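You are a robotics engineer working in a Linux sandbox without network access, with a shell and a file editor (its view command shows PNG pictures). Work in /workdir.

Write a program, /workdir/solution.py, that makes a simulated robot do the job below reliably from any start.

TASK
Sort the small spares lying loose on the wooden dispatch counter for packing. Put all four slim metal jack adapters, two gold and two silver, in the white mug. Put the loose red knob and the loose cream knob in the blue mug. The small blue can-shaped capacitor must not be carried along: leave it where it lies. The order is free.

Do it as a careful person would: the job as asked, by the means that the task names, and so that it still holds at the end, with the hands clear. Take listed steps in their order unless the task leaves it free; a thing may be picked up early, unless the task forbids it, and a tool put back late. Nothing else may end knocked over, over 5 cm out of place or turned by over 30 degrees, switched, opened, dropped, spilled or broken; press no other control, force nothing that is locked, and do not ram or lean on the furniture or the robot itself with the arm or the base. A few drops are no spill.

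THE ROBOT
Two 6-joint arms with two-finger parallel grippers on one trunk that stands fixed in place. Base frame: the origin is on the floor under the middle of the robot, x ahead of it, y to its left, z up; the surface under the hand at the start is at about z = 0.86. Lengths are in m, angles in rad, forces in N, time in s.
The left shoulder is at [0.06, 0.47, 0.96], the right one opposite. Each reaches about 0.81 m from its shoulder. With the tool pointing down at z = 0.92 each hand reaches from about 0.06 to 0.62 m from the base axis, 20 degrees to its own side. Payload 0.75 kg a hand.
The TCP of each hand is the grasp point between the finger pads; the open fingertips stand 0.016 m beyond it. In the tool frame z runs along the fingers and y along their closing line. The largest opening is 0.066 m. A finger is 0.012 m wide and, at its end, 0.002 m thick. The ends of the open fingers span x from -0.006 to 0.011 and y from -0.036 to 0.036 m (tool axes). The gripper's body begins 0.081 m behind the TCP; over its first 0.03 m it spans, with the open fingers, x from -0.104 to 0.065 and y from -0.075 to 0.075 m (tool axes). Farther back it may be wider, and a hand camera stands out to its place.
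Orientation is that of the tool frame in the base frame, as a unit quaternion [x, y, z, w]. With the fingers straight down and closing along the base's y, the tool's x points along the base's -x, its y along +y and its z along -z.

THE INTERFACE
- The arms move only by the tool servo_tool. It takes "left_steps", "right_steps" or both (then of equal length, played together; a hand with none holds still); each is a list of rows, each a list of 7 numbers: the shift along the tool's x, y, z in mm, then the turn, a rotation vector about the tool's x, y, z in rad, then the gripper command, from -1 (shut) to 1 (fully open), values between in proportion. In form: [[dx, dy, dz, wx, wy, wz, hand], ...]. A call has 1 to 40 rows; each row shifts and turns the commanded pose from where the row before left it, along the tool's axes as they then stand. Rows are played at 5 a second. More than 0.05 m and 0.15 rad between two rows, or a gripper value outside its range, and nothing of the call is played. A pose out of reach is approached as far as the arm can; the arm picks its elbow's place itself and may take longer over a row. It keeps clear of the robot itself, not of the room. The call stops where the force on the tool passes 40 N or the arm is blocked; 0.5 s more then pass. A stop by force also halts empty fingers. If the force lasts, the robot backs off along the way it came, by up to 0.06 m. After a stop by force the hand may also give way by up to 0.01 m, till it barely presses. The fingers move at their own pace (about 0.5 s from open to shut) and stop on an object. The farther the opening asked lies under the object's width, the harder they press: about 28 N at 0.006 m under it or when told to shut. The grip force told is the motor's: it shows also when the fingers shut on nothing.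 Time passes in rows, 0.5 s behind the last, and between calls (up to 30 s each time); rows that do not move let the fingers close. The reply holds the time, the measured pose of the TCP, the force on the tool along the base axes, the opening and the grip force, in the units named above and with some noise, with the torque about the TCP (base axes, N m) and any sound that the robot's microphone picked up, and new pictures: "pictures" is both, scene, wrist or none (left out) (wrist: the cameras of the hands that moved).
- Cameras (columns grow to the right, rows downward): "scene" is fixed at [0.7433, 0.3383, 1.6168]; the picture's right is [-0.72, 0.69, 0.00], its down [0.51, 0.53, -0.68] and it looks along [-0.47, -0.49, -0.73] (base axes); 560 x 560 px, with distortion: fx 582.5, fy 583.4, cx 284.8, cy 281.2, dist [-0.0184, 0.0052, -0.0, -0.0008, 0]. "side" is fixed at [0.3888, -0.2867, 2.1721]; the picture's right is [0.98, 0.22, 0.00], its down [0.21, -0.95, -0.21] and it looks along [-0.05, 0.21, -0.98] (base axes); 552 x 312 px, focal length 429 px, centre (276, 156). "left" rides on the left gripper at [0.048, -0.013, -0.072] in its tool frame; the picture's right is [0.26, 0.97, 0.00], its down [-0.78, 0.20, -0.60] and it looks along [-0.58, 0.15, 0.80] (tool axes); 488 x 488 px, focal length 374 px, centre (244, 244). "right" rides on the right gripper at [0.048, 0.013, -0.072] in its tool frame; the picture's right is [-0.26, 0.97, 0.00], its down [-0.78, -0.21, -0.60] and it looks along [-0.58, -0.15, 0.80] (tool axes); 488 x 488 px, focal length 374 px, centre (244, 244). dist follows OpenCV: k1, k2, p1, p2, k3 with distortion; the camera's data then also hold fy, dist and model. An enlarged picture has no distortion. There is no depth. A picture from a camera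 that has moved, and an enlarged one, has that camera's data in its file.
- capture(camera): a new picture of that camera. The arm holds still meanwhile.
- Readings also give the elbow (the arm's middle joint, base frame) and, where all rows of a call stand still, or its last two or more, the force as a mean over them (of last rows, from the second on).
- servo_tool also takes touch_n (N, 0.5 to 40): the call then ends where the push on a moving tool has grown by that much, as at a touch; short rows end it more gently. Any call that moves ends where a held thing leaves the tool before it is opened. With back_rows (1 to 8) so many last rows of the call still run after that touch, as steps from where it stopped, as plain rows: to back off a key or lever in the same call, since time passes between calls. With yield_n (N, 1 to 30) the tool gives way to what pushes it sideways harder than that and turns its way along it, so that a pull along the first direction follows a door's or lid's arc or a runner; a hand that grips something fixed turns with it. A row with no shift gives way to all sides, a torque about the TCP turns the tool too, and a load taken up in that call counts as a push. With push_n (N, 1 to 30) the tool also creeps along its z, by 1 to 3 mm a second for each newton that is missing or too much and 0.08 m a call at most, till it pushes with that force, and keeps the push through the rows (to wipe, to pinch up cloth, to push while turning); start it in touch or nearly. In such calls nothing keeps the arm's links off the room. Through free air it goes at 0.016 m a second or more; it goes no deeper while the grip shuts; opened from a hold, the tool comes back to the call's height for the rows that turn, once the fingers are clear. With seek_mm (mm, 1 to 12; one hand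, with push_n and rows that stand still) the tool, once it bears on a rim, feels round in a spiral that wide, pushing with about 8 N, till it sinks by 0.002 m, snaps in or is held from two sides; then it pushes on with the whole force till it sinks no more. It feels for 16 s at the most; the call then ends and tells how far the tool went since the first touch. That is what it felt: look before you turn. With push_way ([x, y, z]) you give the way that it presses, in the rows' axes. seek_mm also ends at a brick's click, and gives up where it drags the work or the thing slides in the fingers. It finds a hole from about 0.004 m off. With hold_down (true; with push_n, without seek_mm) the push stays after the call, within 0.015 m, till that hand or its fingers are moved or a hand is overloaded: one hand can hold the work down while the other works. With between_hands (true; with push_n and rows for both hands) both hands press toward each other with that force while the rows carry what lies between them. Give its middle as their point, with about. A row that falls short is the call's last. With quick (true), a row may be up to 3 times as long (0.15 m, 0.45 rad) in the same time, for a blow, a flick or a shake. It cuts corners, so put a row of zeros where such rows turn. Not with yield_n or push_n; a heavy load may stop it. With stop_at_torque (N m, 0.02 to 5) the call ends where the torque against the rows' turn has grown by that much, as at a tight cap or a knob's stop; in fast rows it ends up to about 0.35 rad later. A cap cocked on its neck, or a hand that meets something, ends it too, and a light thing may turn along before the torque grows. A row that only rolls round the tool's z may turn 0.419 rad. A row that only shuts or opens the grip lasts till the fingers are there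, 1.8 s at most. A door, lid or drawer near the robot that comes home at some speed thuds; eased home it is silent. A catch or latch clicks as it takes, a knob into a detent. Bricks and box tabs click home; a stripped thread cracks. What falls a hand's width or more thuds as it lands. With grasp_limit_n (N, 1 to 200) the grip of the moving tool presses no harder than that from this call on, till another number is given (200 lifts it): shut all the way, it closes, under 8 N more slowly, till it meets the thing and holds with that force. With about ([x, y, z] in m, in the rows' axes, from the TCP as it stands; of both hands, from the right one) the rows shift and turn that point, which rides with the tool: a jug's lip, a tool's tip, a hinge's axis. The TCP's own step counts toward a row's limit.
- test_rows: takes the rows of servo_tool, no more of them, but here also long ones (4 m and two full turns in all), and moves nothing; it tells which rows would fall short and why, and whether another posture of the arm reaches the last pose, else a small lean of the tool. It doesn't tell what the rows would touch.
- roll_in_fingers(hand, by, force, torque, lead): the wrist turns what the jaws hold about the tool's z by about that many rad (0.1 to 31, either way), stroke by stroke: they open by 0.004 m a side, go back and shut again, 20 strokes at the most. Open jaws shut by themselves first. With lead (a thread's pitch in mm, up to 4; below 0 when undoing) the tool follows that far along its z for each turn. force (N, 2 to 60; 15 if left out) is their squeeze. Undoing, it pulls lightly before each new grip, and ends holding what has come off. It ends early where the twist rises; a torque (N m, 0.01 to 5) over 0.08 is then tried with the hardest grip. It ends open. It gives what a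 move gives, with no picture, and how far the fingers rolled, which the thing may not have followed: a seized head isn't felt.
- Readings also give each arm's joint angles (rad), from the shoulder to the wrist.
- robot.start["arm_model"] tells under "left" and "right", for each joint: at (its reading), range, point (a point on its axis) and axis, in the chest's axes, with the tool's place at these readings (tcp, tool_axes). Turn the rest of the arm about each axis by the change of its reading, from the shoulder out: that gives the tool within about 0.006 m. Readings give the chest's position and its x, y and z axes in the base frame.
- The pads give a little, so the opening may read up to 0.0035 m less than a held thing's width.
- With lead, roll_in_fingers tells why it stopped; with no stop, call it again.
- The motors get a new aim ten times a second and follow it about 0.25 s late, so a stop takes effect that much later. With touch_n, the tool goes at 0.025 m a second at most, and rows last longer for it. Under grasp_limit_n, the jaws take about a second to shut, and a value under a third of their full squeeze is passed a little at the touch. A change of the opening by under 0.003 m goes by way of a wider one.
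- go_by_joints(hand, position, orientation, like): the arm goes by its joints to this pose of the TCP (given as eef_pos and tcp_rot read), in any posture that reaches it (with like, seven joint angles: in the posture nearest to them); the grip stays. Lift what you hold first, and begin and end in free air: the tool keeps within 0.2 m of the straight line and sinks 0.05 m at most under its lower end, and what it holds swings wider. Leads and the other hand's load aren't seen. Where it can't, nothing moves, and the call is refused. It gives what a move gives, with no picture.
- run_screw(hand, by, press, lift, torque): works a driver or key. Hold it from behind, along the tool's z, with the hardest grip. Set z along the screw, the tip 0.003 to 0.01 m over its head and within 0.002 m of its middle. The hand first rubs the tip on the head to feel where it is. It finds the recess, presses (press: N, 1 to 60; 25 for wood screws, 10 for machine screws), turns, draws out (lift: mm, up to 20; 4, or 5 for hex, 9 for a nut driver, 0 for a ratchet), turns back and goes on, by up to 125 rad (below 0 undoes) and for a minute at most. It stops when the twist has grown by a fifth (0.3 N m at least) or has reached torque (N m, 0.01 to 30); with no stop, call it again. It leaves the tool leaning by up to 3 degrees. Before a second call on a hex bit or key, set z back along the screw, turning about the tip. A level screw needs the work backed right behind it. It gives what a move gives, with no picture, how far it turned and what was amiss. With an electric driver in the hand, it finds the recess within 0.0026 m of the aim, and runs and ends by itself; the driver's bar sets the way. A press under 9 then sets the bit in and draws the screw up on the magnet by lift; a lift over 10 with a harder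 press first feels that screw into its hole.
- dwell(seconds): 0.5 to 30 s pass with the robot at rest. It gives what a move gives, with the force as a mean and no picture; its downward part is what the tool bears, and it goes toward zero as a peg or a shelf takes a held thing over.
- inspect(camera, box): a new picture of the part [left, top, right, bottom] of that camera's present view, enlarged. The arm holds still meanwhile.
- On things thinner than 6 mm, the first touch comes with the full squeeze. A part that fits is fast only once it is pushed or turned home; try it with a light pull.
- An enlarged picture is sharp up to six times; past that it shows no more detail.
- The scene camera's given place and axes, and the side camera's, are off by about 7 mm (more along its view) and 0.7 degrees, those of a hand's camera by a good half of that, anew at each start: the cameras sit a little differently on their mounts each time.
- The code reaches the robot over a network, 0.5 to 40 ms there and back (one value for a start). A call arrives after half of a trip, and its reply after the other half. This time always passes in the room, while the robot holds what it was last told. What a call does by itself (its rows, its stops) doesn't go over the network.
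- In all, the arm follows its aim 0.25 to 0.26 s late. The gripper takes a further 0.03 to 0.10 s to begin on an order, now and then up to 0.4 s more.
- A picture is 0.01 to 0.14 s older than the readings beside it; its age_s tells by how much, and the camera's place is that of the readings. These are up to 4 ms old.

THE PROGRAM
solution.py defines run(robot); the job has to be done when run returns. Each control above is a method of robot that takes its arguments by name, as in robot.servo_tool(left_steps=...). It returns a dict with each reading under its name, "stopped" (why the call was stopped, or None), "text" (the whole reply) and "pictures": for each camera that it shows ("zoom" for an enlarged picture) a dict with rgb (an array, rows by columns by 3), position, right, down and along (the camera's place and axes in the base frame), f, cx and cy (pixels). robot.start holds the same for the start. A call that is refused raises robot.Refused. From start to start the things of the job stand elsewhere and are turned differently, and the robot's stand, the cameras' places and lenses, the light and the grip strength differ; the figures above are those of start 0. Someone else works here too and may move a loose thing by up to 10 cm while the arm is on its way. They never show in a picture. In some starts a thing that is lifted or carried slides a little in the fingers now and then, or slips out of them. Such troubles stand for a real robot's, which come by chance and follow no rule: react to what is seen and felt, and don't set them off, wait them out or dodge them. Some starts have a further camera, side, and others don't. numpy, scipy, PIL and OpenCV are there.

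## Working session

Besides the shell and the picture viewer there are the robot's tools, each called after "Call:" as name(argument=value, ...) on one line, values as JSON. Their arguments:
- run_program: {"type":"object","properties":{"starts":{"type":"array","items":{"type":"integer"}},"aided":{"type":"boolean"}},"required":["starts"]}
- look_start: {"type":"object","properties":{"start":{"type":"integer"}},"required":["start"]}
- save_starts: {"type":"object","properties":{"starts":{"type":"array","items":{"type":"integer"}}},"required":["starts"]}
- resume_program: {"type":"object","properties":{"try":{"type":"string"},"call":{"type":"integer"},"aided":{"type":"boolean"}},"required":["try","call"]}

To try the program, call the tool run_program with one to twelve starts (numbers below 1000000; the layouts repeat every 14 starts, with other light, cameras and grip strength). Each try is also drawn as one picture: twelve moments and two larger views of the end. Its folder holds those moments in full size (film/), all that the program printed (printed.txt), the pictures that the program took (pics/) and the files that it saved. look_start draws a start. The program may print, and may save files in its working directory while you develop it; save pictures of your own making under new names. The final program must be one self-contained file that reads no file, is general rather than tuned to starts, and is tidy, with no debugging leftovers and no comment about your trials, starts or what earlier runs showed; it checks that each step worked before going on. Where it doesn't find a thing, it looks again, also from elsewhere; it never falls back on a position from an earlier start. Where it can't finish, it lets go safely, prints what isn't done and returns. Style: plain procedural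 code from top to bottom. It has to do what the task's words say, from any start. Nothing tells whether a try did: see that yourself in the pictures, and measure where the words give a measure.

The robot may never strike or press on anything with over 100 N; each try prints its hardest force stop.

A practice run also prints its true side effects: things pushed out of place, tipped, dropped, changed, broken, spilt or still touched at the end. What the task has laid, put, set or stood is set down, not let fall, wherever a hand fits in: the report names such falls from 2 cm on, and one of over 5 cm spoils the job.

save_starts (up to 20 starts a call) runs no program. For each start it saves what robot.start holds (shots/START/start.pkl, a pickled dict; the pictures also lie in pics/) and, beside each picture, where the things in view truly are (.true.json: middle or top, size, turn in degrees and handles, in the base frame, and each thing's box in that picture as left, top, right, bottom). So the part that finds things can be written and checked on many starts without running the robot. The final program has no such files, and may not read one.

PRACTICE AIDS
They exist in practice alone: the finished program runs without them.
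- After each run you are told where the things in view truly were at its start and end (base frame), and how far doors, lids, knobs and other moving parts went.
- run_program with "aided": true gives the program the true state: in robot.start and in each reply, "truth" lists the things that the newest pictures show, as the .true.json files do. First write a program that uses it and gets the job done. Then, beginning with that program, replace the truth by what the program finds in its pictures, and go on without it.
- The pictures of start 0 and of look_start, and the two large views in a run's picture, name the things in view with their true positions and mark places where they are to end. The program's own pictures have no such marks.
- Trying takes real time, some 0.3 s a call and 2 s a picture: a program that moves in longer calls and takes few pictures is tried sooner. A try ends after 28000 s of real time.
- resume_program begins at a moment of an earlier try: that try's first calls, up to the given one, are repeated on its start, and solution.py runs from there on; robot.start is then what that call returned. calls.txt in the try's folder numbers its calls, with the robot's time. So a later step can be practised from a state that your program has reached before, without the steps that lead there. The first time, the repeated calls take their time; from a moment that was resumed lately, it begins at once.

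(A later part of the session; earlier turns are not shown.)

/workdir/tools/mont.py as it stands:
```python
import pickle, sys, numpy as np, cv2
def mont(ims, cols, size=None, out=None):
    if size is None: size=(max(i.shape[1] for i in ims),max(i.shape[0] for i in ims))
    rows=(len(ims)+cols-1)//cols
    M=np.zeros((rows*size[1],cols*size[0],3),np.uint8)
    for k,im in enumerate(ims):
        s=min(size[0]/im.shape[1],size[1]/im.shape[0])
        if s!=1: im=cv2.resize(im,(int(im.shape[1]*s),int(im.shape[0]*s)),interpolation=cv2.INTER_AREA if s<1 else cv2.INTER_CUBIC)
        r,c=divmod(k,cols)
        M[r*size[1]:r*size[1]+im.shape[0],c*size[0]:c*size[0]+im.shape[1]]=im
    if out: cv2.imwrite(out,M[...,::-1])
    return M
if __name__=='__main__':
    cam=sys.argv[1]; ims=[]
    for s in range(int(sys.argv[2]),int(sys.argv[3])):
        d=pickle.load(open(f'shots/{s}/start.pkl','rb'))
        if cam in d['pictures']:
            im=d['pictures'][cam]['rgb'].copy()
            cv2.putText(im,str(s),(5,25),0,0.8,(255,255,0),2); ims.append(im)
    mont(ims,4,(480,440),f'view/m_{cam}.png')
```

Call:
run_program(starts=[318,319,320,321,322,323,324,325,326,327])

```text
start 318: the program ran to its end; ended at 374 s after 209 calls; force stops 0; side effects: none; picture: runs/023_start318/film.png
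truly, at the start (base frame, m): jack adapter middle [0.409, 0.028, 0.866], turned -139.0 degrees; mug middle [0.59, -0.09, 0.907], turned -8.0 degrees; jack adapter middle [0.394, -0.039, 0.866], turned -89.0 degrees; jack adapter middle [0.366, -0.084, 0.866], turned -87.0 degrees; jack adapter middle [0.447, -0.078, 0.866], turned -73.0 degrees; spare knob middle [0.48, 0.049, 0.869], turned 2.0 degrees; mug middle [0.57, 0.079, 0.907], turned 90.0 degrees; spare knob middle [0.503, 0.202, 0.869], turned 123.0 degrees; capacitor middle [0.322, 0.162, 0.869], turned 178.0 degrees; rubber stamp middle [0.41, 0.18, 0.896], turned 90.0 degrees; ink pad middle [0.41, 0.32, 0.866], turned 93.0 degrees; tape box middle [0.43, -0.336, 0.87], turned 94.0 degrees; scale tare button middle [0.584, 0.2, 0.909], slid to -0.0 (shut 0.0, open 0.004)
truly, at the end (base frame, m): jack adapter middle [0.562, -0.08, 0.873], turned -46.0 degrees; mug middle [0.59, -0.09, 0.907], turned -8.0 degrees; jack adapter middle [0.569, -0.082, 0.884], turned -49.0 degrees; jack adapter middle [0.575, -0.1, 0.873], turned 110.0 degrees; jack adapter middle [0.575, -0.086, 0.873], turned -59.0 degrees; spare knob middle [0.568, 0.061, 0.876], turned -13.0 degrees; mug middle [0.57, 0.079, 0.907], turned 90.0 degrees; spare knob middle [0.593, 0.064, 0.879], turned -78.0 degrees; capacitor middle [0.322, 0.162, 0.869], turned 178.0 degrees; dispatch card middle [0.41, 0.6, 0.86], turned 90.0 degrees; tape box middle [0.43, -0.336, 0.87], turned 94.0 degrees; ink pad middle [0.41, 0.32, 0.866], turned 93.0 degrees; wrapper power switch middle [0.537, -0.61, 0.899], turned to -0.0 degrees (shut 0.0, open 38.0); compact disc case middle [0.43, -0.72, 0.865], turned 100.0 degrees; wrapper seal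 button middle [0.546, -0.67, 0.903], slid to -0.0 (shut 0.0, open 0.004); rubber stamp middle [0.41, 0.18, 0.896], turned 90.0 degrees
truly, parts that move: scale tare button slides from 0 (shut) to 4 (open) mm: -0 at the start, -0 to -0 on the way, -0 at the end; wrapper power switch turns from 0 (shut) to 38 (open) degrees: -0 at the start, -0 to -0 on the way, -0 at the end; wrapper seal button slides from 0 (shut) to 4 (open) mm: -0 at the start, -0 to -0 on the way, -0 at the end; printer print button slides from 0 (shut) to 4 (open) mm: -0 at the start, -0 to -0 on the way, -0 at the end; rewinder feed reel turns from 0 (shut) to 360 (open) degrees: 0 at the start, 0 to 0 on the way, 0 at the end; top shirt drawer slides from 0 (shut) to 368 (open) mm: 0 at the start, 0 to 0 on the way, 0 at the end; rewinder crank turns from 0 (shut) to 360 (open) degrees: 0 at the start, 0 to 0 on the way, 0 at the end; shrink wrapper hood turns from 0 (shut) to 70 (open) degrees: -0 at the start, -0 to -0 on the way, -0 at the end

start 319: the program ran to its end; ended at 462 s after 246 calls; force stops 0; side effects: none; picture: runs/023_start319/film.png
truly, at the start (base frame, m): jack adapter middle [0.343, -0.207, 0.866], turned 90.0 degrees; mug middle [0.566, -0.233, 0.907], turned 7.0 degrees; jack adapter middle [0.419, -0.242, 0.866], turned 81.0 degrees; jack adapter middle [0.431, -0.143, 0.866], turned -160.0 degrees; jack adapter middle [0.341, -0.11, 0.866], turned -55.0 degrees; spare knob middle [0.344, -0.002, 0.869], turned 149.0 degrees; mug middle [0.556, -0.087, 0.907], turned 7.0 degrees; spare knob middle [0.415, 0.012, 0.869], turned -156.0 degrees; capacitor middle [0.332, 0.071, 0.869], turned -24.0 degrees; ink pad middle [0.41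, 0.37, 0.866], turned 93.0 degrees; dispatch card middle [0.41, 0.65, 0.86], turned 90.0 degrees; tape box middle [0.43, -0.394, 0.87], turned 94.0 degrees; rubber stamp middle [0.41, 0.23, 0.896], turned 90.0 degrees; scale tare button middle [0.584, 0.25, 0.909], slid to -0.0 (shut 0.0, open 0.004)
truly, at the end (base frame, m): jack adapter middle [0.566, -0.23, 0.894], turned -119.0 degrees; mug middle [0.566, -0.233, 0.907], turned 7.0 degrees; jack adapter middle [0.55, -0.228, 0.873], turned -97.0 degrees; jack adapter middle [0.543, -0.24, 0.873], turned -100.0 degrees; jack adapter middle [0.536, -0.226, 0.883], turned -19.0 degrees; spare knob middle [0.518, -0.124, 0.876], turned -93.0 degrees; mug middle [0.525, -0.14, 0.907], turned -3.0 degrees; spare knob middle [0.506, -0.149, 0.876], turned 0.0 degrees; capacitor middle [0.332, 0.071, 0.869], turned -24.0 degrees; ink pad middle [0.41, 0.37, 0.866], turned 93.0 degrees; tape box middle [0.43, -0.394, 0.87], turned 94.0 degrees; dispatch card middle [0.41, 0.65, 0.86], turned 90.0 degrees; compact disc case middle [0.43, -0.67, 0.865], turned 100.0 degrees; wrapper power switch middle [0.537, -0.56, 0.899], turned to -0.0 degrees (shut 0.0, open 38.0); rubber stamp middle [0.41, 0.23, 0.896], turned 90.0 degrees; wrapper seal button middle [0.546, -0.62, 0.903], slid to -0.0 (shut 0.0, open 0.004)
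truly, parts that move: scale tare button slides from 0 (shut) to 4 (open) mm: -0 at the start, -0 to -0 on the way, -0 at the end; wrapper power switch turns from 0 (shut) to 38 (open) degrees: -0 at the start, -0 to -0 on the way, -0 at the end; wrapper seal button slides from 0 (shut) to 4 (open) mm: -0 at the start, -0 to -0 on the way, -0 at the end; rewinder feed reel turns from 0 (shut) to 360 (open) degrees: 0 at the start, 0 to 0 on the way, 0 at the end; rewinder crank turns from 0 (shut) to 360 (open) degrees: 0 at the start, 0 to 0 on the way, 0 at the end; shrink wrapper hood turns from 0 (shut) to 70 (open) degrees: -0 at the start, -0 to -0 on the way, -0 at the end; top shirt drawer slides from 0 (shut) to 368 (open) mm: 0 at the start, 0 to 0 on the way, 0 at the end; mailer cupboard door turns from 0 (shut) to 105 (open) degrees: 0 at the start, 0 to 0 on the way, 0 at the end

start 320: the program ran to its end; ended at 465 s after 245 calls; force stops 0; side effects: none; picture: runs/023_start320/film.png
truly, at the start (base frame, m): jack adapter middle [0.506, -0.11, 0.866], turned -180.0 degrees; mug middle [0.57, -0.23, 0.907], turned -90.0 degrees; jack adapter middle [0.345, -0.227, 0.866], turned 68.0 degrees; jack adapter middle [0.428, -0.181, 0.866], turned 106.0 degrees; jack adapter middle [0.356, -0.022, 0.866], turned -46.0 degrees; spare knob middle [0.428, -0.012, 0.869], turned 24.0 degrees; mug middle [0.553, 0.032, 0.907], turned 94.0 degrees; spare knob middle [0.468, 0.062, 0.869], turned -138.0 degrees; capacitor middle [0.36, 0.037, 0.869], turned 118.0 degrees; rubber stamp middle [0.41, 0.23, 0.896], turned 90.0 degrees; tape box middle [0.43, -0.409, 0.87], turned 94.0 degrees; scale tare button middle [0.584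, 0.25, 0.909], slid to -0.0 (shut 0.0, open 0.004); ink pad middle [0.41, 0.37, 0.866], turned 93.0 degrees
truly, at the end (base frame, m): jack adapter middle [0.573, -0.224, 0.873], turned 109.0 degrees; mug middle [0.57, -0.23, 0.907], turned -90.0 degrees; jack adapter middle [0.566, -0.2, 0.877], turned 102.0 degrees; jack adapter middle [0.56, -0.22, 0.88], turned -140.0 degrees; jack adapter middle [0.568, -0.211, 0.883], turned 107.0 degrees; spare knob middle [0.571, 0.001, 0.878], turned 12.0 degrees; mug middle [0.553, 0.032, 0.907], turned 94.0 degrees; spare knob middle [0.541, -0.001, 0.876], turned -146.0 degrees; capacitor middle [0.36, 0.037, 0.869], turned 118.0 degrees; tape box middle [0.43, -0.409, 0.87], turned 94.0 degrees; ink pad middle [0.41, 0.37, 0.866], turned 93.0 degrees; dispatch card middle [0.41, 0.65, 0.86], turned 90.0 degrees; compact disc case middle [0.43, -0.67, 0.865], turned 100.0 degrees; wrapper power switch middle [0.537, -0.56, 0.899], turned to -0.0 degrees (shut 0.0, open 38.0); wrapper seal button middle [0.546, -0.62, 0.903], slid to -0.0 (shut 0.0, open 0.004); rubber stamp middle [0.41, 0.23, 0.896], turned 90.0 degrees
truly, parts that move: scale tare button slides from 0 (shut) to 4 (open) mm: -0 at the start, -0 to -0 on the way, -0 at the end; wrapper power switch turns from 0 (shut) to 38 (open) degrees: -0 at the start, -0 to -0 on the way, -0 at the end; top label drawer slides from 0 (shut) to 368 (open) mm: 0 at the start, 0 to 0 on the way, 0 at the end; rewinder feed reel turns from 0 (shut) to 360 (open) degrees: 0 at the start, 0 to 0 on the way, 0 at the end; top shirt drawer slides from 0 (shut) to 368 (open) mm: 0 at the start, 0 to 0 on the way, 0 at the end; rewinder crank turns from 0 (shut) to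 360 (open) degrees: 0 at the start, 0 to 0 on the way, 0 at the end; shrink wrapper hood turns from 0 (shut) to 70 (open) degrees: -0 at the start, -0 to -0 on the way, -0 at the end; wrapper seal button slides from 0 (shut) to 4 (open) mm: -0 at the start, -0 to -0 on the way, -0 at the end

start 321: the program ran to its end; ended at 378 s after 205 calls; force stops 0; side effects: none; picture: runs/023_start321/film.png
truly, at the start (base frame, m): jack adapter middle [0.366, -0.191, 0.866], turned -87.0 degrees; mug middle [0.583, -0.215, 0.907], turned -51.0 degrees; jack adapter middle [0.533, -0.33, 0.866], turned 31.0 degrees; jack adapter middle [0.425, -0.26, 0.866], turned 86.0 degrees; jack adapter middle [0.383, -0.038, 0.866], turned -137.0 degrees; spare knob middle [0.462, -0.172, 0.869], turned -14.0 degrees; mug middle [0.582, -0.038, 0.907], turned 71.0 degrees; spare knob middle [0.447, 0.112, 0.869], turned 144.0 degrees; capacitor middle [0.396, -0.1, 0.869], turned 87.0 degrees; ink pad middle [0.41, 0.37, 0.866], turned 93.0 degrees; dispatch card middle [0.41, 0.65, 0.86], turned 90.0 degrees; rubber stamp middle [0.41, 0.23, 0.896], turned 90.0 degrees; printer print button middle [0.715, 0.635, 0.974], slid to -0.0 (shut 0.0, open 0.004); tape box middle [0.43, -0.468, 0.87], turned 94.0 degrees; parcel scale middle [0.71, 0.35, 0.887], turned -90.0 degrees; printer label knob middle [0.715, 0.698, 0.979], turned to 0.0 degrees (shut 0.0, open 60.0)
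truly, at the end (base frame, m): jack adapter middle [0.581, -0.189, 0.883], turned 77.0 degrees; mug middle [0.583, -0.215, 0.907], turned -51.0 degrees; jack adapter middle [0.568, -0.197, 0.873], turned -87.0 degrees; jack adapter middle [0.572, -0.213, 0.873], turned -86.0 degrees; jack adapter middle [0.568, -0.205, 0.883], turned -80.0 degrees; spare knob middle [0.57, -0.068, 0.876], turned 43.0 degrees; mug middle [0.582, -0.038, 0.907], turned 71.0 degrees; spare knob middle [0.563, -0.044, 0.878], turned 20.0 degrees; capacitor middle [0.396, -0.1, 0.869], turned 87.0 degrees; tape box middle [0.43, -0.468, 0.87], turned 94.0 degrees; ink pad middle [0.41, 0.37, 0.866], turned 93.0 degrees; dispatch card middle [0.41, 0.65, 0.86], turned 90.0 degrees; compact disc case middle [0.43, -0.67, 0.865], turned 100.0 degrees; wrapper power switch middle [0.537, -0.56, 0.899], turned to -0.0 degrees (shut 0.0, open 38.0); wrapper seal button middle [0.546, -0.62, 0.903], slid to -0.0 (shut 0.0, open 0.004); rubber stamp middle [0.41, 0.23, 0.896], turned 90.0 degrees
truly, parts that move: printer print button slides from 0 (shut) to 4 (open) mm: -0 at the start, -0 to -0 on the way, -0 at the end; printer label knob turns from 0 (shut) to 60 (open) degrees: 0 at the start, 0 to 0 on the way, 0 at the end; wrapper power switch turns from 0 (shut) to 38 (open) degrees: -0 at the start, -0 to -0 on the way, -0 at the end; wrapper seal button slides from 0 (shut) to 4 (open) mm: -0 at the start, -0 to -0 on the way, -0 at the end; scale tare button slides from 0 (shut) to 4 (open) mm: -0 at the start, -0 to -0 on the way, -0 at the end; rewinder feed reel turns from 0 (shut) to 360 (open) degrees: 0 at the start, 0 to 0 on the way, 0 at the end; rewinder crank turns from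 0 (shut) to 360 (open) degrees: 0 at the start, 0 to 0 on the way, 0 at the end; shrink wrapper hood turns from 0 (shut) to 70 (open) degrees: -0 at the start, -0 to -0 on the way, -0 at the end

start 322: the program ran to its end; ended at 468 s after 240 calls; force stops 0; side effects: none; picture: runs/023_start322/film.png
truly, at the start (base frame, m): jack adapter middle [0.43, -0.134, 0.866], turned -72.0 degrees; mug middle [0.584, -0.12, 0.907], turned 27.0 degrees; jack adapter middle [0.49, -0.082, 0.866], turned 175.0 degrees; jack adapter middle [0.343, -0.263, 0.866], turned -100.0 degrees; jack adapter middle [0.33, -0.041, 0.866], turned 46.0 degrees; spare knob middle [0.459, 0.014, 0.869], turned -90.0 degrees; mug middle [0.58, 0.047, 0.907], turned -45.0 degrees; spare knob middle [0.428, 0.113, 0.869], turned -27.0 degrees; capacitor middle [0.365, 0.083, 0.869], turned 17.0 degrees; rubber stamp middle [0.41, 0.23, 0.896], turned 90.0 degrees; tape box middle [0.43, -0.388, 0.87], turned 94.0 degrees; ink pad middle [0.41, 0.37, 0.866], turned 93.0 degrees; scale tare button middle [0.584, 0.25, 0.909], slid to -0.0 (shut 0.0, open 0.004)
truly, at the end (base frame, m): jack adapter middle [0.567, -0.126, 0.873], turned -57.0 degrees; mug middle [0.584, -0.12, 0.907], turned 27.0 degrees; jack adapter middle [0.566, -0.141, 0.877], turned 95.0 degrees; jack adapter middle [0.573, -0.131, 0.884], turned -82.0 degrees; jack adapter middle [0.563, -0.114, 0.879], turned 164.0 degrees; spare knob middle [0.575, 0.042, 0.876], turned -76.0 degrees; mug middle [0.58, 0.047, 0.907], turned -45.0 degrees; spare knob middle [0.556, 0.074, 0.876], turned 33.0 degrees; capacitor middle [0.365, 0.083, 0.869], turned 17.0 degrees; tape box middle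 [0.43, -0.388, 0.87], turned 94.0 degrees; ink pad middle [0.41, 0.37, 0.866], turned 93.0 degrees; dispatch card middle [0.41, 0.65, 0.86], turned 90.0 degrees; compact disc case middle [0.43, -0.67, 0.865], turned 100.0 degrees; wrapper power switch middle [0.537, -0.56, 0.899], turned to -0.0 degrees (shut 0.0, open 38.0); wrapper seal button middle [0.546, -0.62, 0.903], slid to -0.0 (shut 0.0, open 0.004); rubber stamp middle [0.41, 0.23, 0.896], turned 90.0 degrees
truly, parts that move: scale tare button slides from 0 (shut) to 4 (open) mm: -0 at the start, -0 to -0 on the way, -0 at the end; top label drawer slides from 0 (shut) to 368 (open) mm: 0 at the start, 0 to 0 on the way, 0 at the end; rewinder feed reel turns from 0 (shut) to 360 (open) degrees: 0 at the start, 0 to 0 on the way, 0 at the end; rewinder crank turns from 0 (shut) to 360 (open) degrees: 0 at the start, 0 to 0 on the way, 0 at the end; top shirt drawer slides from 0 (shut) to 368 (open) mm: 0 at the start, 0 to 0 on the way, 0 at the end; shrink wrapper hood turns from 0 (shut) to 70 (open) degrees: -0 at the start, -0 to -0 on the way, -0 at the end; mailer cupboard door turns from 0 (shut) to 105 (open) degrees: 0 at the start, 0 to 0 on the way, 0 at the end; wrapper power switch turns from 0 (shut) to 38 (open) degrees: -0 at the start, -0 to -0 on the way, -0 at the end

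start 323: the program ran to its end; ended at 364 s after 205 calls; force stops 0; side effects: none; picture: runs/023_start323/film.png
truly, at the start (base frame, m): jack adapter middle [0.479, -0.24, 0.866], turned -1.0 degrees; mug middle [0.579, -0.242, 0.907], turned 31.0 degrees; jack adapter middle [0.467, -0.321, 0.866], turned -76.0 degrees; jack adapter middle [0.41, -0.247, 0.866], turned 121.0 degrees; jack adapter middle [0.343, -0.184, 0.866], turned 140.0 degrees; spare knob middle [0.377, 0.003, 0.869], turned 51.0 degrees; mug middle [0.556, -0.08, 0.907], turned -45.0 degrees; spare knob middle [0.559, 0.045, 0.869], turned -57.0 degrees; capacitor middle [0.436, -0.086, 0.869], turned 137.0 degrees; ink pad middle [0.41, 0.37, 0.866], turned 93.0 degrees; dispatch card middle [0.41, 0.65, 0.86], turned 90.0 degrees; rubber stamp middle [0.41, 0.23, 0.896], turned 90.0 degrees; tape box middle [0.43, -0.464, 0.87], turned 94.0 degrees
truly, at the end (base frame, m): jack adapter middle [0.563, -0.26, 0.873], turned -76.0 degrees; mug middle [0.579, -0.242, 0.907], turned 31.0 degrees; jack adapter middle [0.566, -0.248, 0.881], turned -48.0 degrees; jack adapter middle [0.552, -0.254, 0.878], turned 6.0 degrees; jack adapter middle [0.556, -0.242, 0.887], turned -23.0 degrees; spare knob middle [0.544, -0.053, 0.876], turned 18.0 degrees; mug middle [0.556, -0.08, 0.907], turned -45.0 degrees; spare knob middle [0.537, -0.083, 0.876], turned -47.0 degrees; capacitor middle [0.436, -0.086, 0.869], turned 137.0 degrees; tape box middle [0.43, -0.464, 0.87], turned 94.0 degrees; ink pad middle [0.41, 0.37, 0.866], turned 93.0 degrees; dispatch card middle [0.41, 0.65, 0.86], turned 90.0 degrees; compact disc case middle [0.43, -0.67, 0.865],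 turned 100.0 degrees; wrapper power switch middle [0.537, -0.56, 0.899], turned to -0.0 degrees (shut 0.0, open 38.0); wrapper seal button middle [0.546, -0.62, 0.903], slid to -0.0 (shut 0.0, open 0.004); rubber stamp middle [0.41, 0.23, 0.896], turned 90.0 degrees
truly, parts that move: wrapper power switch turns from 0 (shut) to 38 (open) degrees: -0 at the start, -0 to -0 on the way, -0 at the end; wrapper seal button slides from 0 (shut) to 4 (open) mm: -0 at the start, -0 to -0 on the way, -0 at the end; printer print button slides from 0 (shut) to 4 (open) mm: -0 at the start, -0 to -0 on the way, -0 at the end; scale tare button slides from 0 (shut) to 4 (open) mm: -0 at the start, -0 to -0 on the way, -0 at the end; rewinder feed reel turns from 0 (shut) to 360 (open) degrees: 0 at the start, 0 to 0 on the way, 0 at the end; top label drawer slides from 0 (shut) to 368 (open) mm: 0 at the start, 0 to 0 on the way, 0 at the end; rewinder crank turns from 0 (shut) to 360 (open) degrees: 0 at the start, 0 to 0 on the way, 0 at the end; shrink wrapper hood turns from 0 (shut) to 70 (open) degrees: -0 at the start, -0 to -0 on the way, -0 at the end

start 324: the program ran to its end; ended at 485 s after 266 calls; force stops 0; side effects: none; picture: runs/023_start324/film.png
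truly, at the start (base frame, m): jack adapter middle [0.396, -0.045, 0.866], turned -45.0 degrees; mug middle [0.549, -0.267, 0.907], turned 159.0 degrees; jack adapter middle [0.404, -0.235, 0.866], turned 86.0 degrees; jack adapter middle [0.429, -0.316, 0.866], turned 98.0 degrees; jack adapter middle [0.454, -0.169, 0.866], turned -122.0 degrees; spare knob middle [0.522, -0.14, 0.869], turned 137.0 degrees; mug middle [0.549, 0.058, 0.907], turned -85.0 degrees; spare knob middle [0.473, 0.04, 0.869], turned 172.0 degrees; capacitor middle [0.324, 0.093, 0.869], turned 149.0 degrees; rubber stamp middle [0.41, 0.23, 0.896], turned 90.0 degrees; tape box middle [0.43, -0.44, 0.87], turned 94.0 degrees; scale tare button middle [0.584, 0.25, 0.909], slid to -0.0 (shut 0.0, open 0.004); ink pad middle [0.41, 0.37, 0.866], turned 93.0 degrees
truly, at the end (base frame, m): jack adapter middle [0.566, -0.286, 0.873], turned 96.0 degrees; mug middle [0.549, -0.267, 0.907], turned 160.0 degrees; jack adapter middle [0.566, -0.273, 0.875], turned -59.0 degrees; jack adapter middle [0.56, -0.267, 0.885], turned -64.0 degrees; jack adapter middle [0.558, -0.264, 0.873], turned 124.0 degrees; spare knob middle [0.534, 0.08, 0.876], turned 90.0 degrees; mug middle [0.549, 0.058, 0.907], turned -85.0 degrees; spare knob middle [0.559, 0.065, 0.876], turned 136.0 degrees; capacitor middle [0.324, 0.093, 0.869], turned 149.0 degrees; tape box middle [0.43, -0.44, 0.87], turned 94.0 degrees; ink pad middle [0.41, 0.37, 0.866], turned 93.0 degrees; dispatch card middle [0.41, 0.65, 0.86], turned 90.0 degrees; compact disc case middle [0.43, -0.67, 0.865], turned 100.0 degrees; wrapper power switch middle [0.537, -0.56, 0.899], turned to -0.0 degrees (shut 0.0, open 38.0); wrapper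 seal button middle [0.546, -0.62, 0.903], slid to -0.0 (shut 0.0, open 0.004); rubber stamp middle [0.41, 0.23, 0.896], turned 90.0 degrees
truly, parts that move: scale tare button slides from 0 (shut) to 4 (open) mm: -0 at the start, -0 to -0 on the way, -0 at the end; top label drawer slides from 0 (shut) to 368 (open) mm: 0 at the start, 0 to 0 on the way, 0 at the end; rewinder feed reel turns from 0 (shut) to 360 (open) degrees: 0 at the start, 0 to 0 on the way, 0 at the end; top shirt drawer slides from 0 (shut) to 368 (open) mm: 0 at the start, 0 to 0 on the way, 0 at the end; rewinder crank turns from 0 (shut) to 360 (open) degrees: 0 at the start, 0 to 0 on the way, 0 at the end; shrink wrapper hood turns from 0 (shut) to 70 (open) degrees: -0 at the start, -0 to -0 on the way, -0 at the end; wrapper power switch turns from 0 (shut) to 38 (open) degrees: -0 at the start, -0 to -0 on the way, -0 at the end; wrapper seal button slides from 0 (shut) to 4 (open) mm: -0 at the start, -0 to -0 on the way, -0 at the end

start 325: the program ran to its end; ended at 524 s after 282 calls; force stops 0; side effects: none; picture: runs/023_start325/film.png
truly, at the start (base frame, m): jack adapter middle [0.349, -0.144, 0.866], turned 41.0 degrees; mug middle [0.57, -0.25, 0.907], turned 96.0 degrees; jack adapter middle [0.35, -0.295, 0.866], turned 107.0 degrees; jack adapter middle [0.353, -0.226, 0.866], turned 90.0 degrees; jack adapter middle [0.397, -0.061, 0.866], turned 135.0 degrees; spare knob middle [0.436, -0.201, 0.869], turned -14.0 degrees; mug middle [0.576, -0.068, 0.907], turned 2.0 degrees; spare knob middle [0.464, -0.028, 0.869], turned 54.0 degrees; capacitor middle [0.368, 0.014, 0.869], turned 97.0 degrees; ink pad middle [0.41,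 0.37, 0.866], turned 93.0 degrees; dispatch card middle [0.41, 0.65, 0.86], turned 90.0 degrees; rubber stamp middle [0.41, 0.23, 0.896], turned 90.0 degrees; tape box middle [0.43, -0.426, 0.87], turned 94.0 degrees; scale tare button middle [0.584, 0.25, 0.909], slid to -0.0 (shut 0.0, open 0.004)
truly, at the end (base frame, m): jack adapter middle [0.572, -0.28, 0.873], turned -89.0 degrees; mug middle [0.57, -0.25, 0.907], turned 96.0 degrees; jack adapter middle [0.577, -0.265, 0.886], turned 152.0 degrees; jack adapter middle [0.57, -0.267, 0.873], turned 92.0 degrees; jack adapter middle [0.562, -0.245, 0.896], turned -179.0 degrees; spare knob middle [0.595, -0.004, 0.876], turned 56.0 degrees; mug middle [0.595, -0.003, 0.907], turned 3.0 degrees; spare knob middle [0.562, -0.013, 0.878], turned 36.0 degrees; capacitor middle [0.368, 0.014, 0.869], turned 97.0 degrees; tape box middle [0.43, -0.426, 0.87], turned 94.0 degrees; ink pad middle [0.41, 0.37, 0.866], turned 93.0 degrees; dispatch card middle [0.41, 0.65, 0.86], turned 90.0 degrees; compact disc case middle [0.43, -0.67, 0.865], turned 100.0 degrees; wrapper power switch middle [0.537, -0.56, 0.899], turned to -0.0 degrees (shut 0.0, open 38.0); wrapper seal button middle [0.546, -0.62, 0.903], slid to -0.0 (shut 0.0, open 0.004); rubber stamp middle [0.41, 0.23, 0.896], turned 90.0 degrees
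truly, parts that move: scale tare button slides from 0 (shut) to 4 (open) mm: -0 at the start, -0 to -0 on the way, -0 at the end; wrapper seal button slides from 0 (shut) to 4 (open) mm: -0 at the start, -0 to -0 on the way, -0 at the end; top label drawer slides from 0 (shut) to 368 (open) mm: 0 at the start, 0 to 0 on the way, 0 at the end; rewinder feed reel turns from 0 (shut) to 360 (open) degrees: 0 at the start, 0 to 0 on the way, 0 at the end; rewinder crank turns from 0 (shut) to 360 (open) degrees: 0 at the start, 0 to 0 on the way, 0 at the end; shrink wrapper hood turns from 0 (shut) to 70 (open) degrees: -0 at the start, -0 to -0 on the way, -0 at the end; top shirt drawer slides from 0 (shut) to 368 (open) mm: 0 at the start, 0 to 0 on the way, 0 at the end; wrapper power switch turns from 0 (shut) to 38 (open) degrees: -0 at the start, -0 to -0 on the way, -0 at the end

start 326: the program ran to its end; ended at 381 s after 202 calls; force stops 0; side effects: none; picture: runs/023_start326/film.png
truly, at the start (base frame, m): jack adapter middle [0.453, -0.157, 0.866], turned 29.0 degrees; mug middle [0.571, -0.243, 0.907], turned 0.0 degrees; jack adapter middle [0.395, -0.163, 0.866], turned -17.0 degrees; jack adapter middle [0.468, -0.214, 0.866], turned 69.0 degrees; jack adapter middle [0.331, -0.245, 0.866], turned -171.0 degrees; spare knob middle [0.347, -0.088, 0.869], turned 49.0 degrees; mug middle [0.573, 0.047, 0.907], turned -35.0 degrees; spare knob middle [0.467, 0.091, 0.869], turned -129.0 degrees; capacitor middle [0.34, 0.078, 0.869], turned 159.0 degrees; ink pad middle [0.41, 0.37, 0.866], turned 93.0 degrees; dispatch card middle [0.41, 0.65, 0.86], turned 90.0 degrees; rubber stamp middle [0.41, 0.23, 0.896],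 turned 90.0 degrees; tape box middle [0.43, -0.453, 0.87], turned 94.0 degrees; scale tare button middle [0.584, 0.25, 0.909], slid to -0.0 (shut 0.0, open 0.004)
truly, at the end (base frame, m): jack adapter middle [0.542, -0.237, 0.877], turned 135.0 degrees; mug middle [0.571, -0.243, 0.907], turned 0.0 degrees; jack adapter middle [0.555, -0.239, 0.88], turned -64.0 degrees; jack adapter middle [0.553, -0.25, 0.873], turned -98.0 degrees; jack adapter middle [0.559, -0.251, 0.887], turned -66.0 degrees; spare knob middle [0.568, 0.048, 0.877], turned 48.0 degrees; mug middle [0.573, 0.047, 0.907], turned -35.0 degrees; spare knob middle [0.551, 0.06, 0.878], turned -128.0 degrees; capacitor middle [0.34, 0.078, 0.869], turned 159.0 degrees; tape box middle [0.43, -0.453, 0.87], turned 94.0 degrees; ink pad middle [0.41, 0.37, 0.866], turned 93.0 degrees; dispatch card middle [0.41, 0.65, 0.86], turned 90.0 degrees; compact disc case middle [0.43, -0.67, 0.865], turned 100.0 degrees; wrapper power switch middle [0.537, -0.56, 0.899], turned to -0.0 degrees (shut 0.0, open 38.0); wrapper seal button middle [0.546, -0.62, 0.903], slid to -0.0 (shut 0.0, open 0.004); rubber stamp middle [0.41, 0.23, 0.896], turned 90.0 degrees
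truly, parts that move: scale tare button slides from 0 (shut) to 4 (open) mm: -0 at the start, -0 to -0 on the way, -0 at the end; top label drawer slides from 0 (shut) to 368 (open) mm: 0 at the start, 0 to 0 on the way, 0 at the end; printer print button slides from 0 (shut) to 4 (open) mm: -0 at the start, -0 to -0 on the way, -0 at the end; rewinder feed reel turns from 0 (shut) to 360 (open) degrees: 0 at the start, 0 to 0 on the way, 0 at the end; rewinder crank turns from 0 (shut) to 360 (open) degrees: 0 at the start, 0 to 0 on the way, 0 at the end; top shirt drawer slides from 0 (shut) to 368 (open) mm: 0 at the start, 0 to 0 on the way, 0 at the end; shrink wrapper hood turns from 0 (shut) to 70 (open) degrees: -0 at the start, -0 to -0 on the way, -0 at the end; wrapper power switch turns from 0 (shut) to 38 (open) degrees: -0 at the start, -0 to -0 on the way, -0 at the end

start 327: the program ran to its end; ended at 373 s after 198 calls; force stops 0; side effects: none; picture: runs/023_start327/film.png
truly, at the start (base frame, m): jack adapter middle [0.373, -0.196, 0.866], turned 119.0 degrees; mug middle [0.57, -0.293, 0.907], turned -90.0 degrees; jack adapter middle [0.42, -0.301, 0.866], turned 61.0 degrees; jack adapter middle [0.336, -0.286, 0.866], turned 144.0 degrees; jack adapter middle [0.394, -0.07, 0.866], turned 33.0 degrees; spare knob middle [0.444, -0.157, 0.869], turned -60.0 degrees; mug middle [0.565, 0.031, 0.907], turned 147.0 degrees; spare knob middle [0.424, 0.099, 0.869], turned -147.0 degrees; capacitor middle [0.4, 0.01, 0.869], turned 30.0 degrees; ink pad middle [0.41, 0.37, 0.866], turned 93.0 degrees; dispatch card middle [0.41, 0.65, 0.86], turned 90.0 degrees; rubber stamp middle [0.41, 0.23, 0.896], turned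 90.0 degrees; tape box middle [0.43, -0.472, 0.87], turned 94.0 degrees; scale tare button middle [0.584, 0.25, 0.909], slid to -0.0 (shut 0.0, open 0.004); printer print button middle [0.715, 0.635, 0.974], slid to -0.0 (shut 0.0, open 0.004); parcel scale middle [0.71, 0.35, 0.887], turned -90.0 degrees
truly, at the end (base frame, m): jack adapter middle [0.568, -0.273, 0.873], turned -98.0 degrees; mug middle [0.57, -0.293, 0.907], turned -90.0 degrees; jack adapter middle [0.559, -0.266, 0.881], turned 118.0 degrees; jack adapter middle [0.568, -0.286, 0.873], turned 82.0 degrees; jack adapter middle [0.572, -0.269, 0.886], turned -65.0 degrees; spare knob middle [0.579, 0.042, 0.878], turned 13.0 degrees; mug middle [0.565, 0.031, 0.907], turned 147.0 degrees; spare knob middle [0.588, 0.002, 0.878], turned -139.0 degrees; capacitor middle [0.4, 0.01, 0.869], turned 30.0 degrees; tape box middle [0.43, -0.472, 0.87], turned 94.0 degrees; ink pad middle [0.41, 0.37, 0.866], turned 93.0 degrees; compact disc case middle [0.43, -0.67, 0.865], turned 100.0 degrees; wrapper power switch middle [0.537, -0.56, 0.899], turned to -0.0 degrees (shut 0.0, open 38.0); rubber stamp middle [0.41, 0.23, 0.896], turned 90.0 degrees; wrapper seal button middle [0.546, -0.62, 0.903], slid to -0.0 (shut 0.0, open 0.004); scale tare button middle [0.584, 0.25, 0.909], slid to -0.0 (shut 0.0, open 0.004)
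truly, parts that move: scale tare button slides from 0 (shut) to 4 (open) mm: -0 at the start, -0 to -0 on the way, -0 at the end; printer print button slides from 0 (shut) to 4 (open) mm: -0 at the start, -0 to -0 on the way, -0 at the end; wrapper power switch turns from 0 (shut) to 38 (open) degrees: -0 at the start, -0 to -0 on the way, -0 at the end; wrapper seal button slides from 0 (shut) to 4 (open) mm: -0 at the start, -0 to -0 on the way, -0 at the end; rewinder feed reel turns from 0 (shut) to 360 (open) degrees: 0 at the start, 0 to 0 on the way, 0 at the end; top shirt drawer slides from 0 (shut) to 368 (open) mm: 0 at the start, 0 to 0 on the way, 0 at the end; rewinder crank turns from 0 (shut) to 360 (open) degrees: 0 at the start, 0 to 0 on the way, 0 at the end; shrink wrapper hood turns from 0 (shut) to 70 (open) degrees: -0 at the start, -0 to -0 on the way, -0 at the end
```

```bash
cd /workdir; md5sum solution.py; wc -l solution.py; ls -d runs/023_*; cat tools/story.py; python3 tools/story.py 4 $(cd runs; ls -d 023_*)
```

```text
2a958ef3c06b441de19829aaecdec744  solution.py
1017 solution.py
runs/023_start318
runs/023_start319
runs/023_start320
runs/023_start321
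runs/023_start322
runs/023_start323
runs/023_start324
runs/023_start325
runs/023_start326
runs/023_start327
import sys,glob,json,re,numpy as np,cv2; sys.path.insert(0,'/workdir/tools')
from mont import mont
# story.py n run... : the n pictures before each further survey of a final-build run
ims=[]; n=int(sys.argv[1])
for d in sys.argv[2:]:
    F=[f for f in sorted(glob.glob(f'runs/{d}/pics/*.json')) if '/000_' not in f]
    P=[np.array(json.load(open(f))['position']) for f in F]
    st=[i for i in range(len(F)-13) if all('left' in f for f in F[i:i+7]) and all('right' in f for f in F[i+7:i+14]) and P[i][1]>.25 and P[i+7][1]<-.25]
    print(d,'surveys at',[F[i].split('/')[-1][:3] for i in st])
    for i in st[1:-1]:
        for f in F[i-n:i]:
            im=cv2.imread(f[:-4]+'png')[...,::-1]; im=(255*(im/255.)**.75).astype('u1').copy(); cv2.putText(im,d[9:]+':'+f.split('/')[-1][:3],(4,34),0,1.3,(255,255,0),3); ims.append(im)
if ims: mont(ims,n,(260,260),'view/a.png')
023_start318 surveys at ['004', '213']
023_start319 surveys at ['004', '056', '255']
023_start320 surveys at ['004', '192', '253']
023_start321 surveys at ['004', '209']
023_start322 surveys at ['004', '081', '250']
023_start323 surveys at ['004', '209']
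023_start324 surveys at ['004', '079', '276']
023_start325 surveys at ['004', '075', '208', '292']
023_start326 surveys at ['004', '204']
023_start327 surveys at ['004', '202']
```

View /workdir/view/a.png

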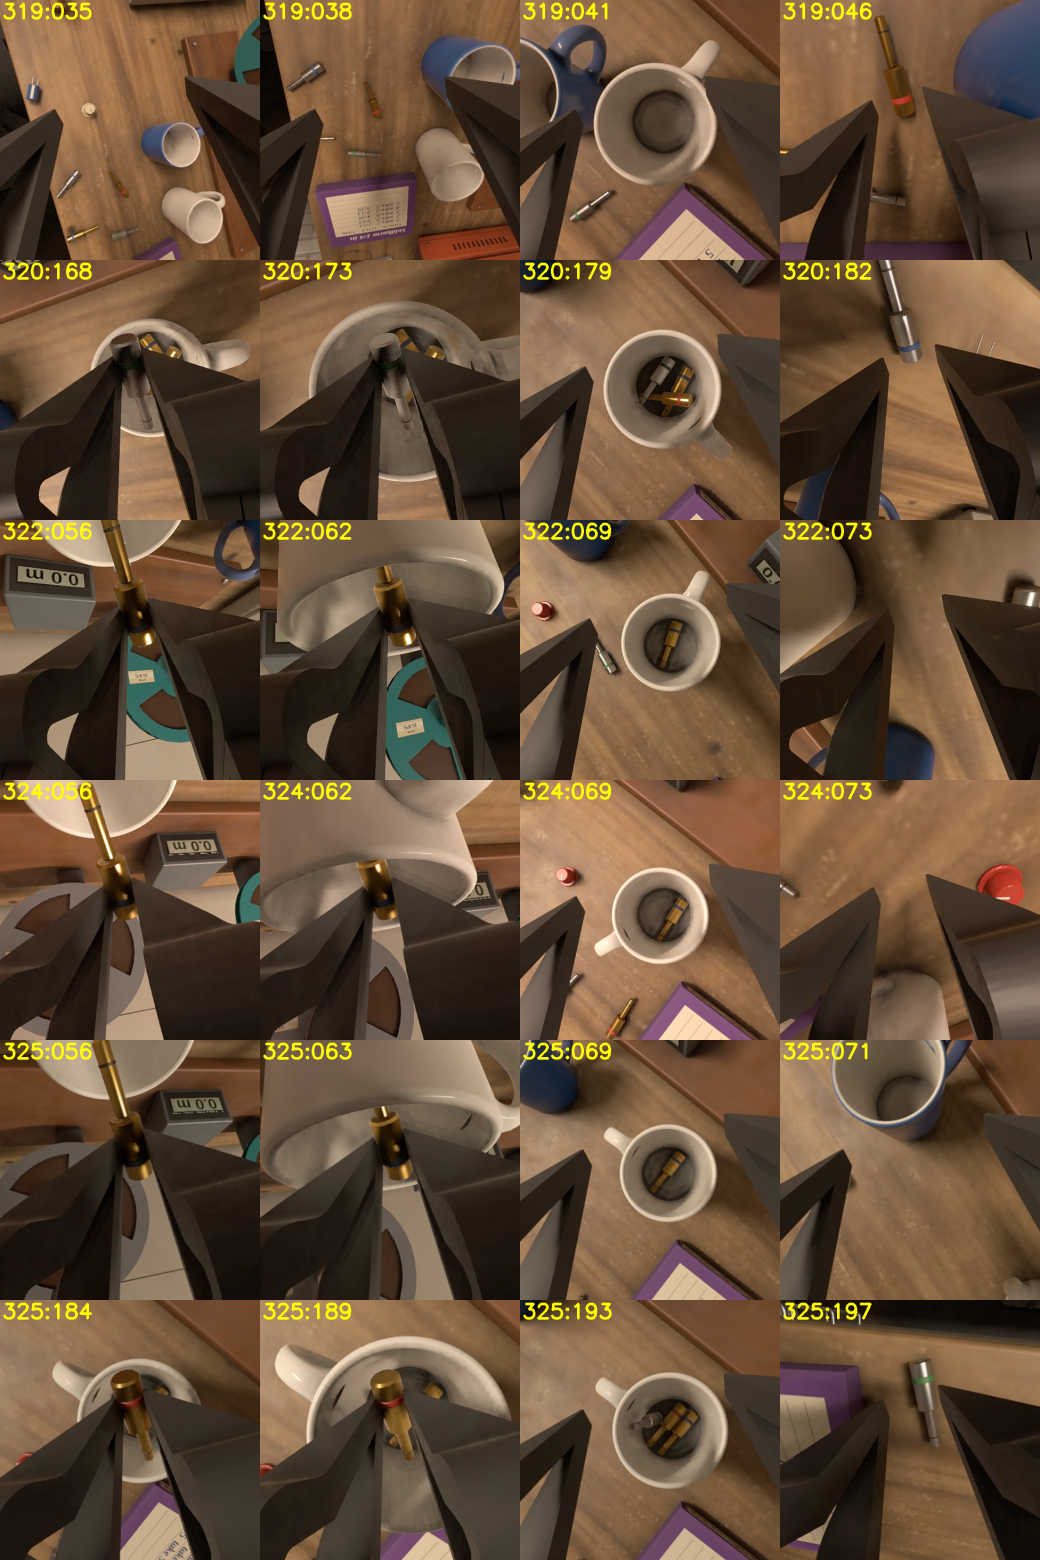

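```bash
cd /workdir; ls runs/023_start319 | head -20; sed -n 1,12p runs/023_start319/calls.txt; cat runs/023_start3{19,20,22,24,25}/printed.txt
```

```text
calls.txt
film
film.png
pics
printed.txt
solution.py
1 3.4 s servo_tool
2 6.9 s servo_tool
3 6.9 s capture
4 9.6 s servo_tool
5 9.6 s capture
6 13.2 s servo_tool
7 13.2 s capture
8 15.7 s servo_tool
9 15.7 s capture
10 20.9 s servo_tool
11 20.9 s capture
12 25.8 s servo_tool
```

```bash
cd /workdir; cat > tools/after.py <<'E'
import sys,glob
for d,pic in [('319','046'),('320','182'),('322','073'),('324','073'),('325','071'),('325','197')]:
    F=[f for f in sorted(glob.glob(f'runs/023_start{d}/pics/*.json')) if '/000_' not in f]
    k=[f.split('/')[-1][:3] for f in F].index(pic)
    L=[l.rstrip() for l in open(f'runs/023_start{d}/calls.txt')]
    caps=[i for i,l in enumerate(L) if 'capture' in l]
    print('==',d,pic,len(F),len(caps))
    prev=None
    for l in L[caps[k]-1:caps[k+1]+1]:
        t=float(l.split()[1]); print('  ',l, '' if prev is None else f'(+{t-prev:.1f})'); prev=t
E
python3 tools/after.py; grep -n "^def " solution.py | sed -n 1,200p
```

```text
== 319 046 76 76
   35 77.5 s servo_tool 
   36 77.5 s capture (+0.0)
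   37 78.7 s servo_tool (+1.2)
   38 79.4 s servo_tool (+0.7)
   39 80.7 s servo_tool (+1.3)
   40 83.2 s servo_tool (+2.5)
   41 84.2 s servo_tool (+1.0)
   42 88.1 s servo_tool (+3.9)
   43 92.0 s servo_tool (+3.9)
   44 92.0 s capture (+0.0)
== 320 182 76 76
   152 282.5 s servo_tool 
   153 282.5 s capture (+0.0)
   154 283.7 s servo_tool (+1.2)
   155 284.4 s servo_tool (+0.7)
   156 285.9 s servo_tool (+1.5)
   157 288.6 s servo_tool (+2.7)
   158 289.6 s servo_tool (+1.0)
   159 291.5 s servo_tool (+1.9)
   160 296.3 s servo_tool (+4.8)
   161 300.0 s servo_tool (+3.7)
   162 300.0 s capture (+0.0)
== 322 073 76 76
   55 115.1 s servo_tool 
   56 115.1 s capture (+0.0)
   57 116.5 s servo_tool (+1.4)
   58 118.7 s servo_tool (+2.2)
   59 119.6 s servo_tool (+0.9)
   60 124.6 s servo_tool (+5.0)
   61 128.1 s servo_tool (+3.5)
   62 128.2 s capture (+0.1)
== 324 073 77 77
   56 115.0 s servo_tool 
   57 115.0 s capture (+0.0)
   58 116.3 s servo_tool (+1.3)
   59 118.7 s servo_tool (+2.4)
   60 122.6 s servo_tool (+3.9)
   61 126.3 s servo_tool (+3.7)
   62 126.3 s capture (+0.0)
== 325 071 93 93
   56 114.9 s servo_tool 
   57 114.9 s capture (+0.0)
   58 119.9 s servo_tool (+5.0)
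   59 123.6 s servo_tool (+3.7)
   60 123.7 s capture (+0.1)
== 325 197 93 93
   165 300.5 s servo_tool 
   166 300.5 s capture (+0.0)
   167 301.7 s servo_tool (+1.2)
   168 302.6 s servo_tool (+0.9)
   169 303.4 s servo_tool (+0.8)
   170 304.9 s servo_tool (+1.5)
   171 307.0 s servo_tool (+2.1)
   172 308.8 s servo_tool (+1.8)
   173 310.3 s servo_tool (+1.5)
   174 313.2 s servo_tool (+2.9)
   175 317.4 s servo_tool (+4.2)
   176 317.4 s capture (+0.0)
69:def rot(vector):
73:def rotvec(matrix):
77:def norm(vectors):
81:def unit(vectors):
85:def heading(angle):
90:def combinations(*choices):
95:def make_arm(start, name):
107:def other_arm(job, arm):
111:def read_pose(reply, arm):
115:def read_joints(reply, arm):
119:def forward(arm, joints):
131:def inverse(arm, place, frame, joints):
143:def true_chain(arm):
151:def true_pose(arm, place, frame, joints):
159:def hand_pose(reply, arm):
164:def bearing(arm, places):
170:def hand_frame(arm, place, lean, roll):
175:def lean_and_roll(arm, places, frames):
182:def stretch(arm, place, frame):
187:def within_reach(arm, place, frame):
195:def finger_points(gap):
206:def hand_points(gap):
215:def mug_points(mug):
223:def spare_points(spare):
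231:def gripped_way(spare, frames):
237:def in_hand(spare, grasp):
242:def carried(spare, grasp, pose):
250:def project(view, points):
256:def unproject(view, pixels):
263:def level_grid(height, low=AREA_LOW, high=AREA_HIGH, step=CELL):
269:def sample(view, layer, grid):
274:def blur(values, weights, width):
280:def outline(view, points):
289:def colours(view):
295:def make_view(arm, reply):
306:def correct_view(view):
313:def wood_colour(views):
323:def add_layers(view):
337:def top_view(views, grid, mugs=()):
353:def add_grain(view):
369:def match_grain(first, second):
387:def calibrate(arms, views):
413:def disc(radius):
417:def correlate(layer, kernel):
421:def peak(scores):
425:def look_up(layer, points):
431:def rim_scores(views, grid):
439:def check_mug(view, place):
446:def handle_way(views, place, mugs):
455:def find_mugs(views):
470:def near_mug(mug, radius):
475:def counter_view(views, mugs):
484:def footprint(kind, way):
492:def has_spare_colours(kind, red, yellow, bright):
502:def find_spares(views, mugs, least):
532:def open_sight(view, spares):
538:def map_counter(views, mugs, spares):
561:def cover(solids, margin=0.0):
572:def obstacle_tops(job, spare):
584:def placed(points, places, frames):
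589:def overlap(tops, points, places, frames, margin):
599:def crowding(tops, points, places, frames):
609:def excess(values, free, scale):
614:def cheapest(arm, gap, tops, places, frames, costs):
625:def plan_grasp(job, arm, spare, tops):
643:def plan_release(arm, load, gap, mug, tops):
660:def plan_set_down(job, arm, spare, grasp, tops):
673:def plan_direct(job, arm, spare, tops):
683:def plan_move(job, spare, tops):
702:def follow(job, arm, poses, speed=0.2, rest=0):
726:def set_gap(job, arm, gap):
732:def read_gap(job, arm):
736:def take_view(job, arm):
744:def line(arm, start, goal):
757:def above(arm, place, frame):
766:def lift(job, arm):
777:def travel(job, arm, place, frame, around=None):
789:def lower(job, arm, place, frame, height):
796:def settle(job, arm, place, tolerance):
822:def park(job, arm):
831:def on_map(job, kind):
836:def survey(job, number):
860:def still_there(view, place, cells):
866:def in_mug(view, place):
871:def holds(job, arm, thinnest=0.002, thickest=0.04):
876:def look_into(job, arm, mug):
890:def changed_share(before, after):
898:def let_go(job, arm, gap):
905:def grip(job, arm, kind, place, frame):
914:def pick_up(job, arm, spare, grasp):
931:def put_in(job, arm, spare, mug, release):
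948:def set_down(job, arm, spare, grasp, tops):
960:def sort_spare(job, spare):
990:def sort_spares(job):
998:def run(robot):
```

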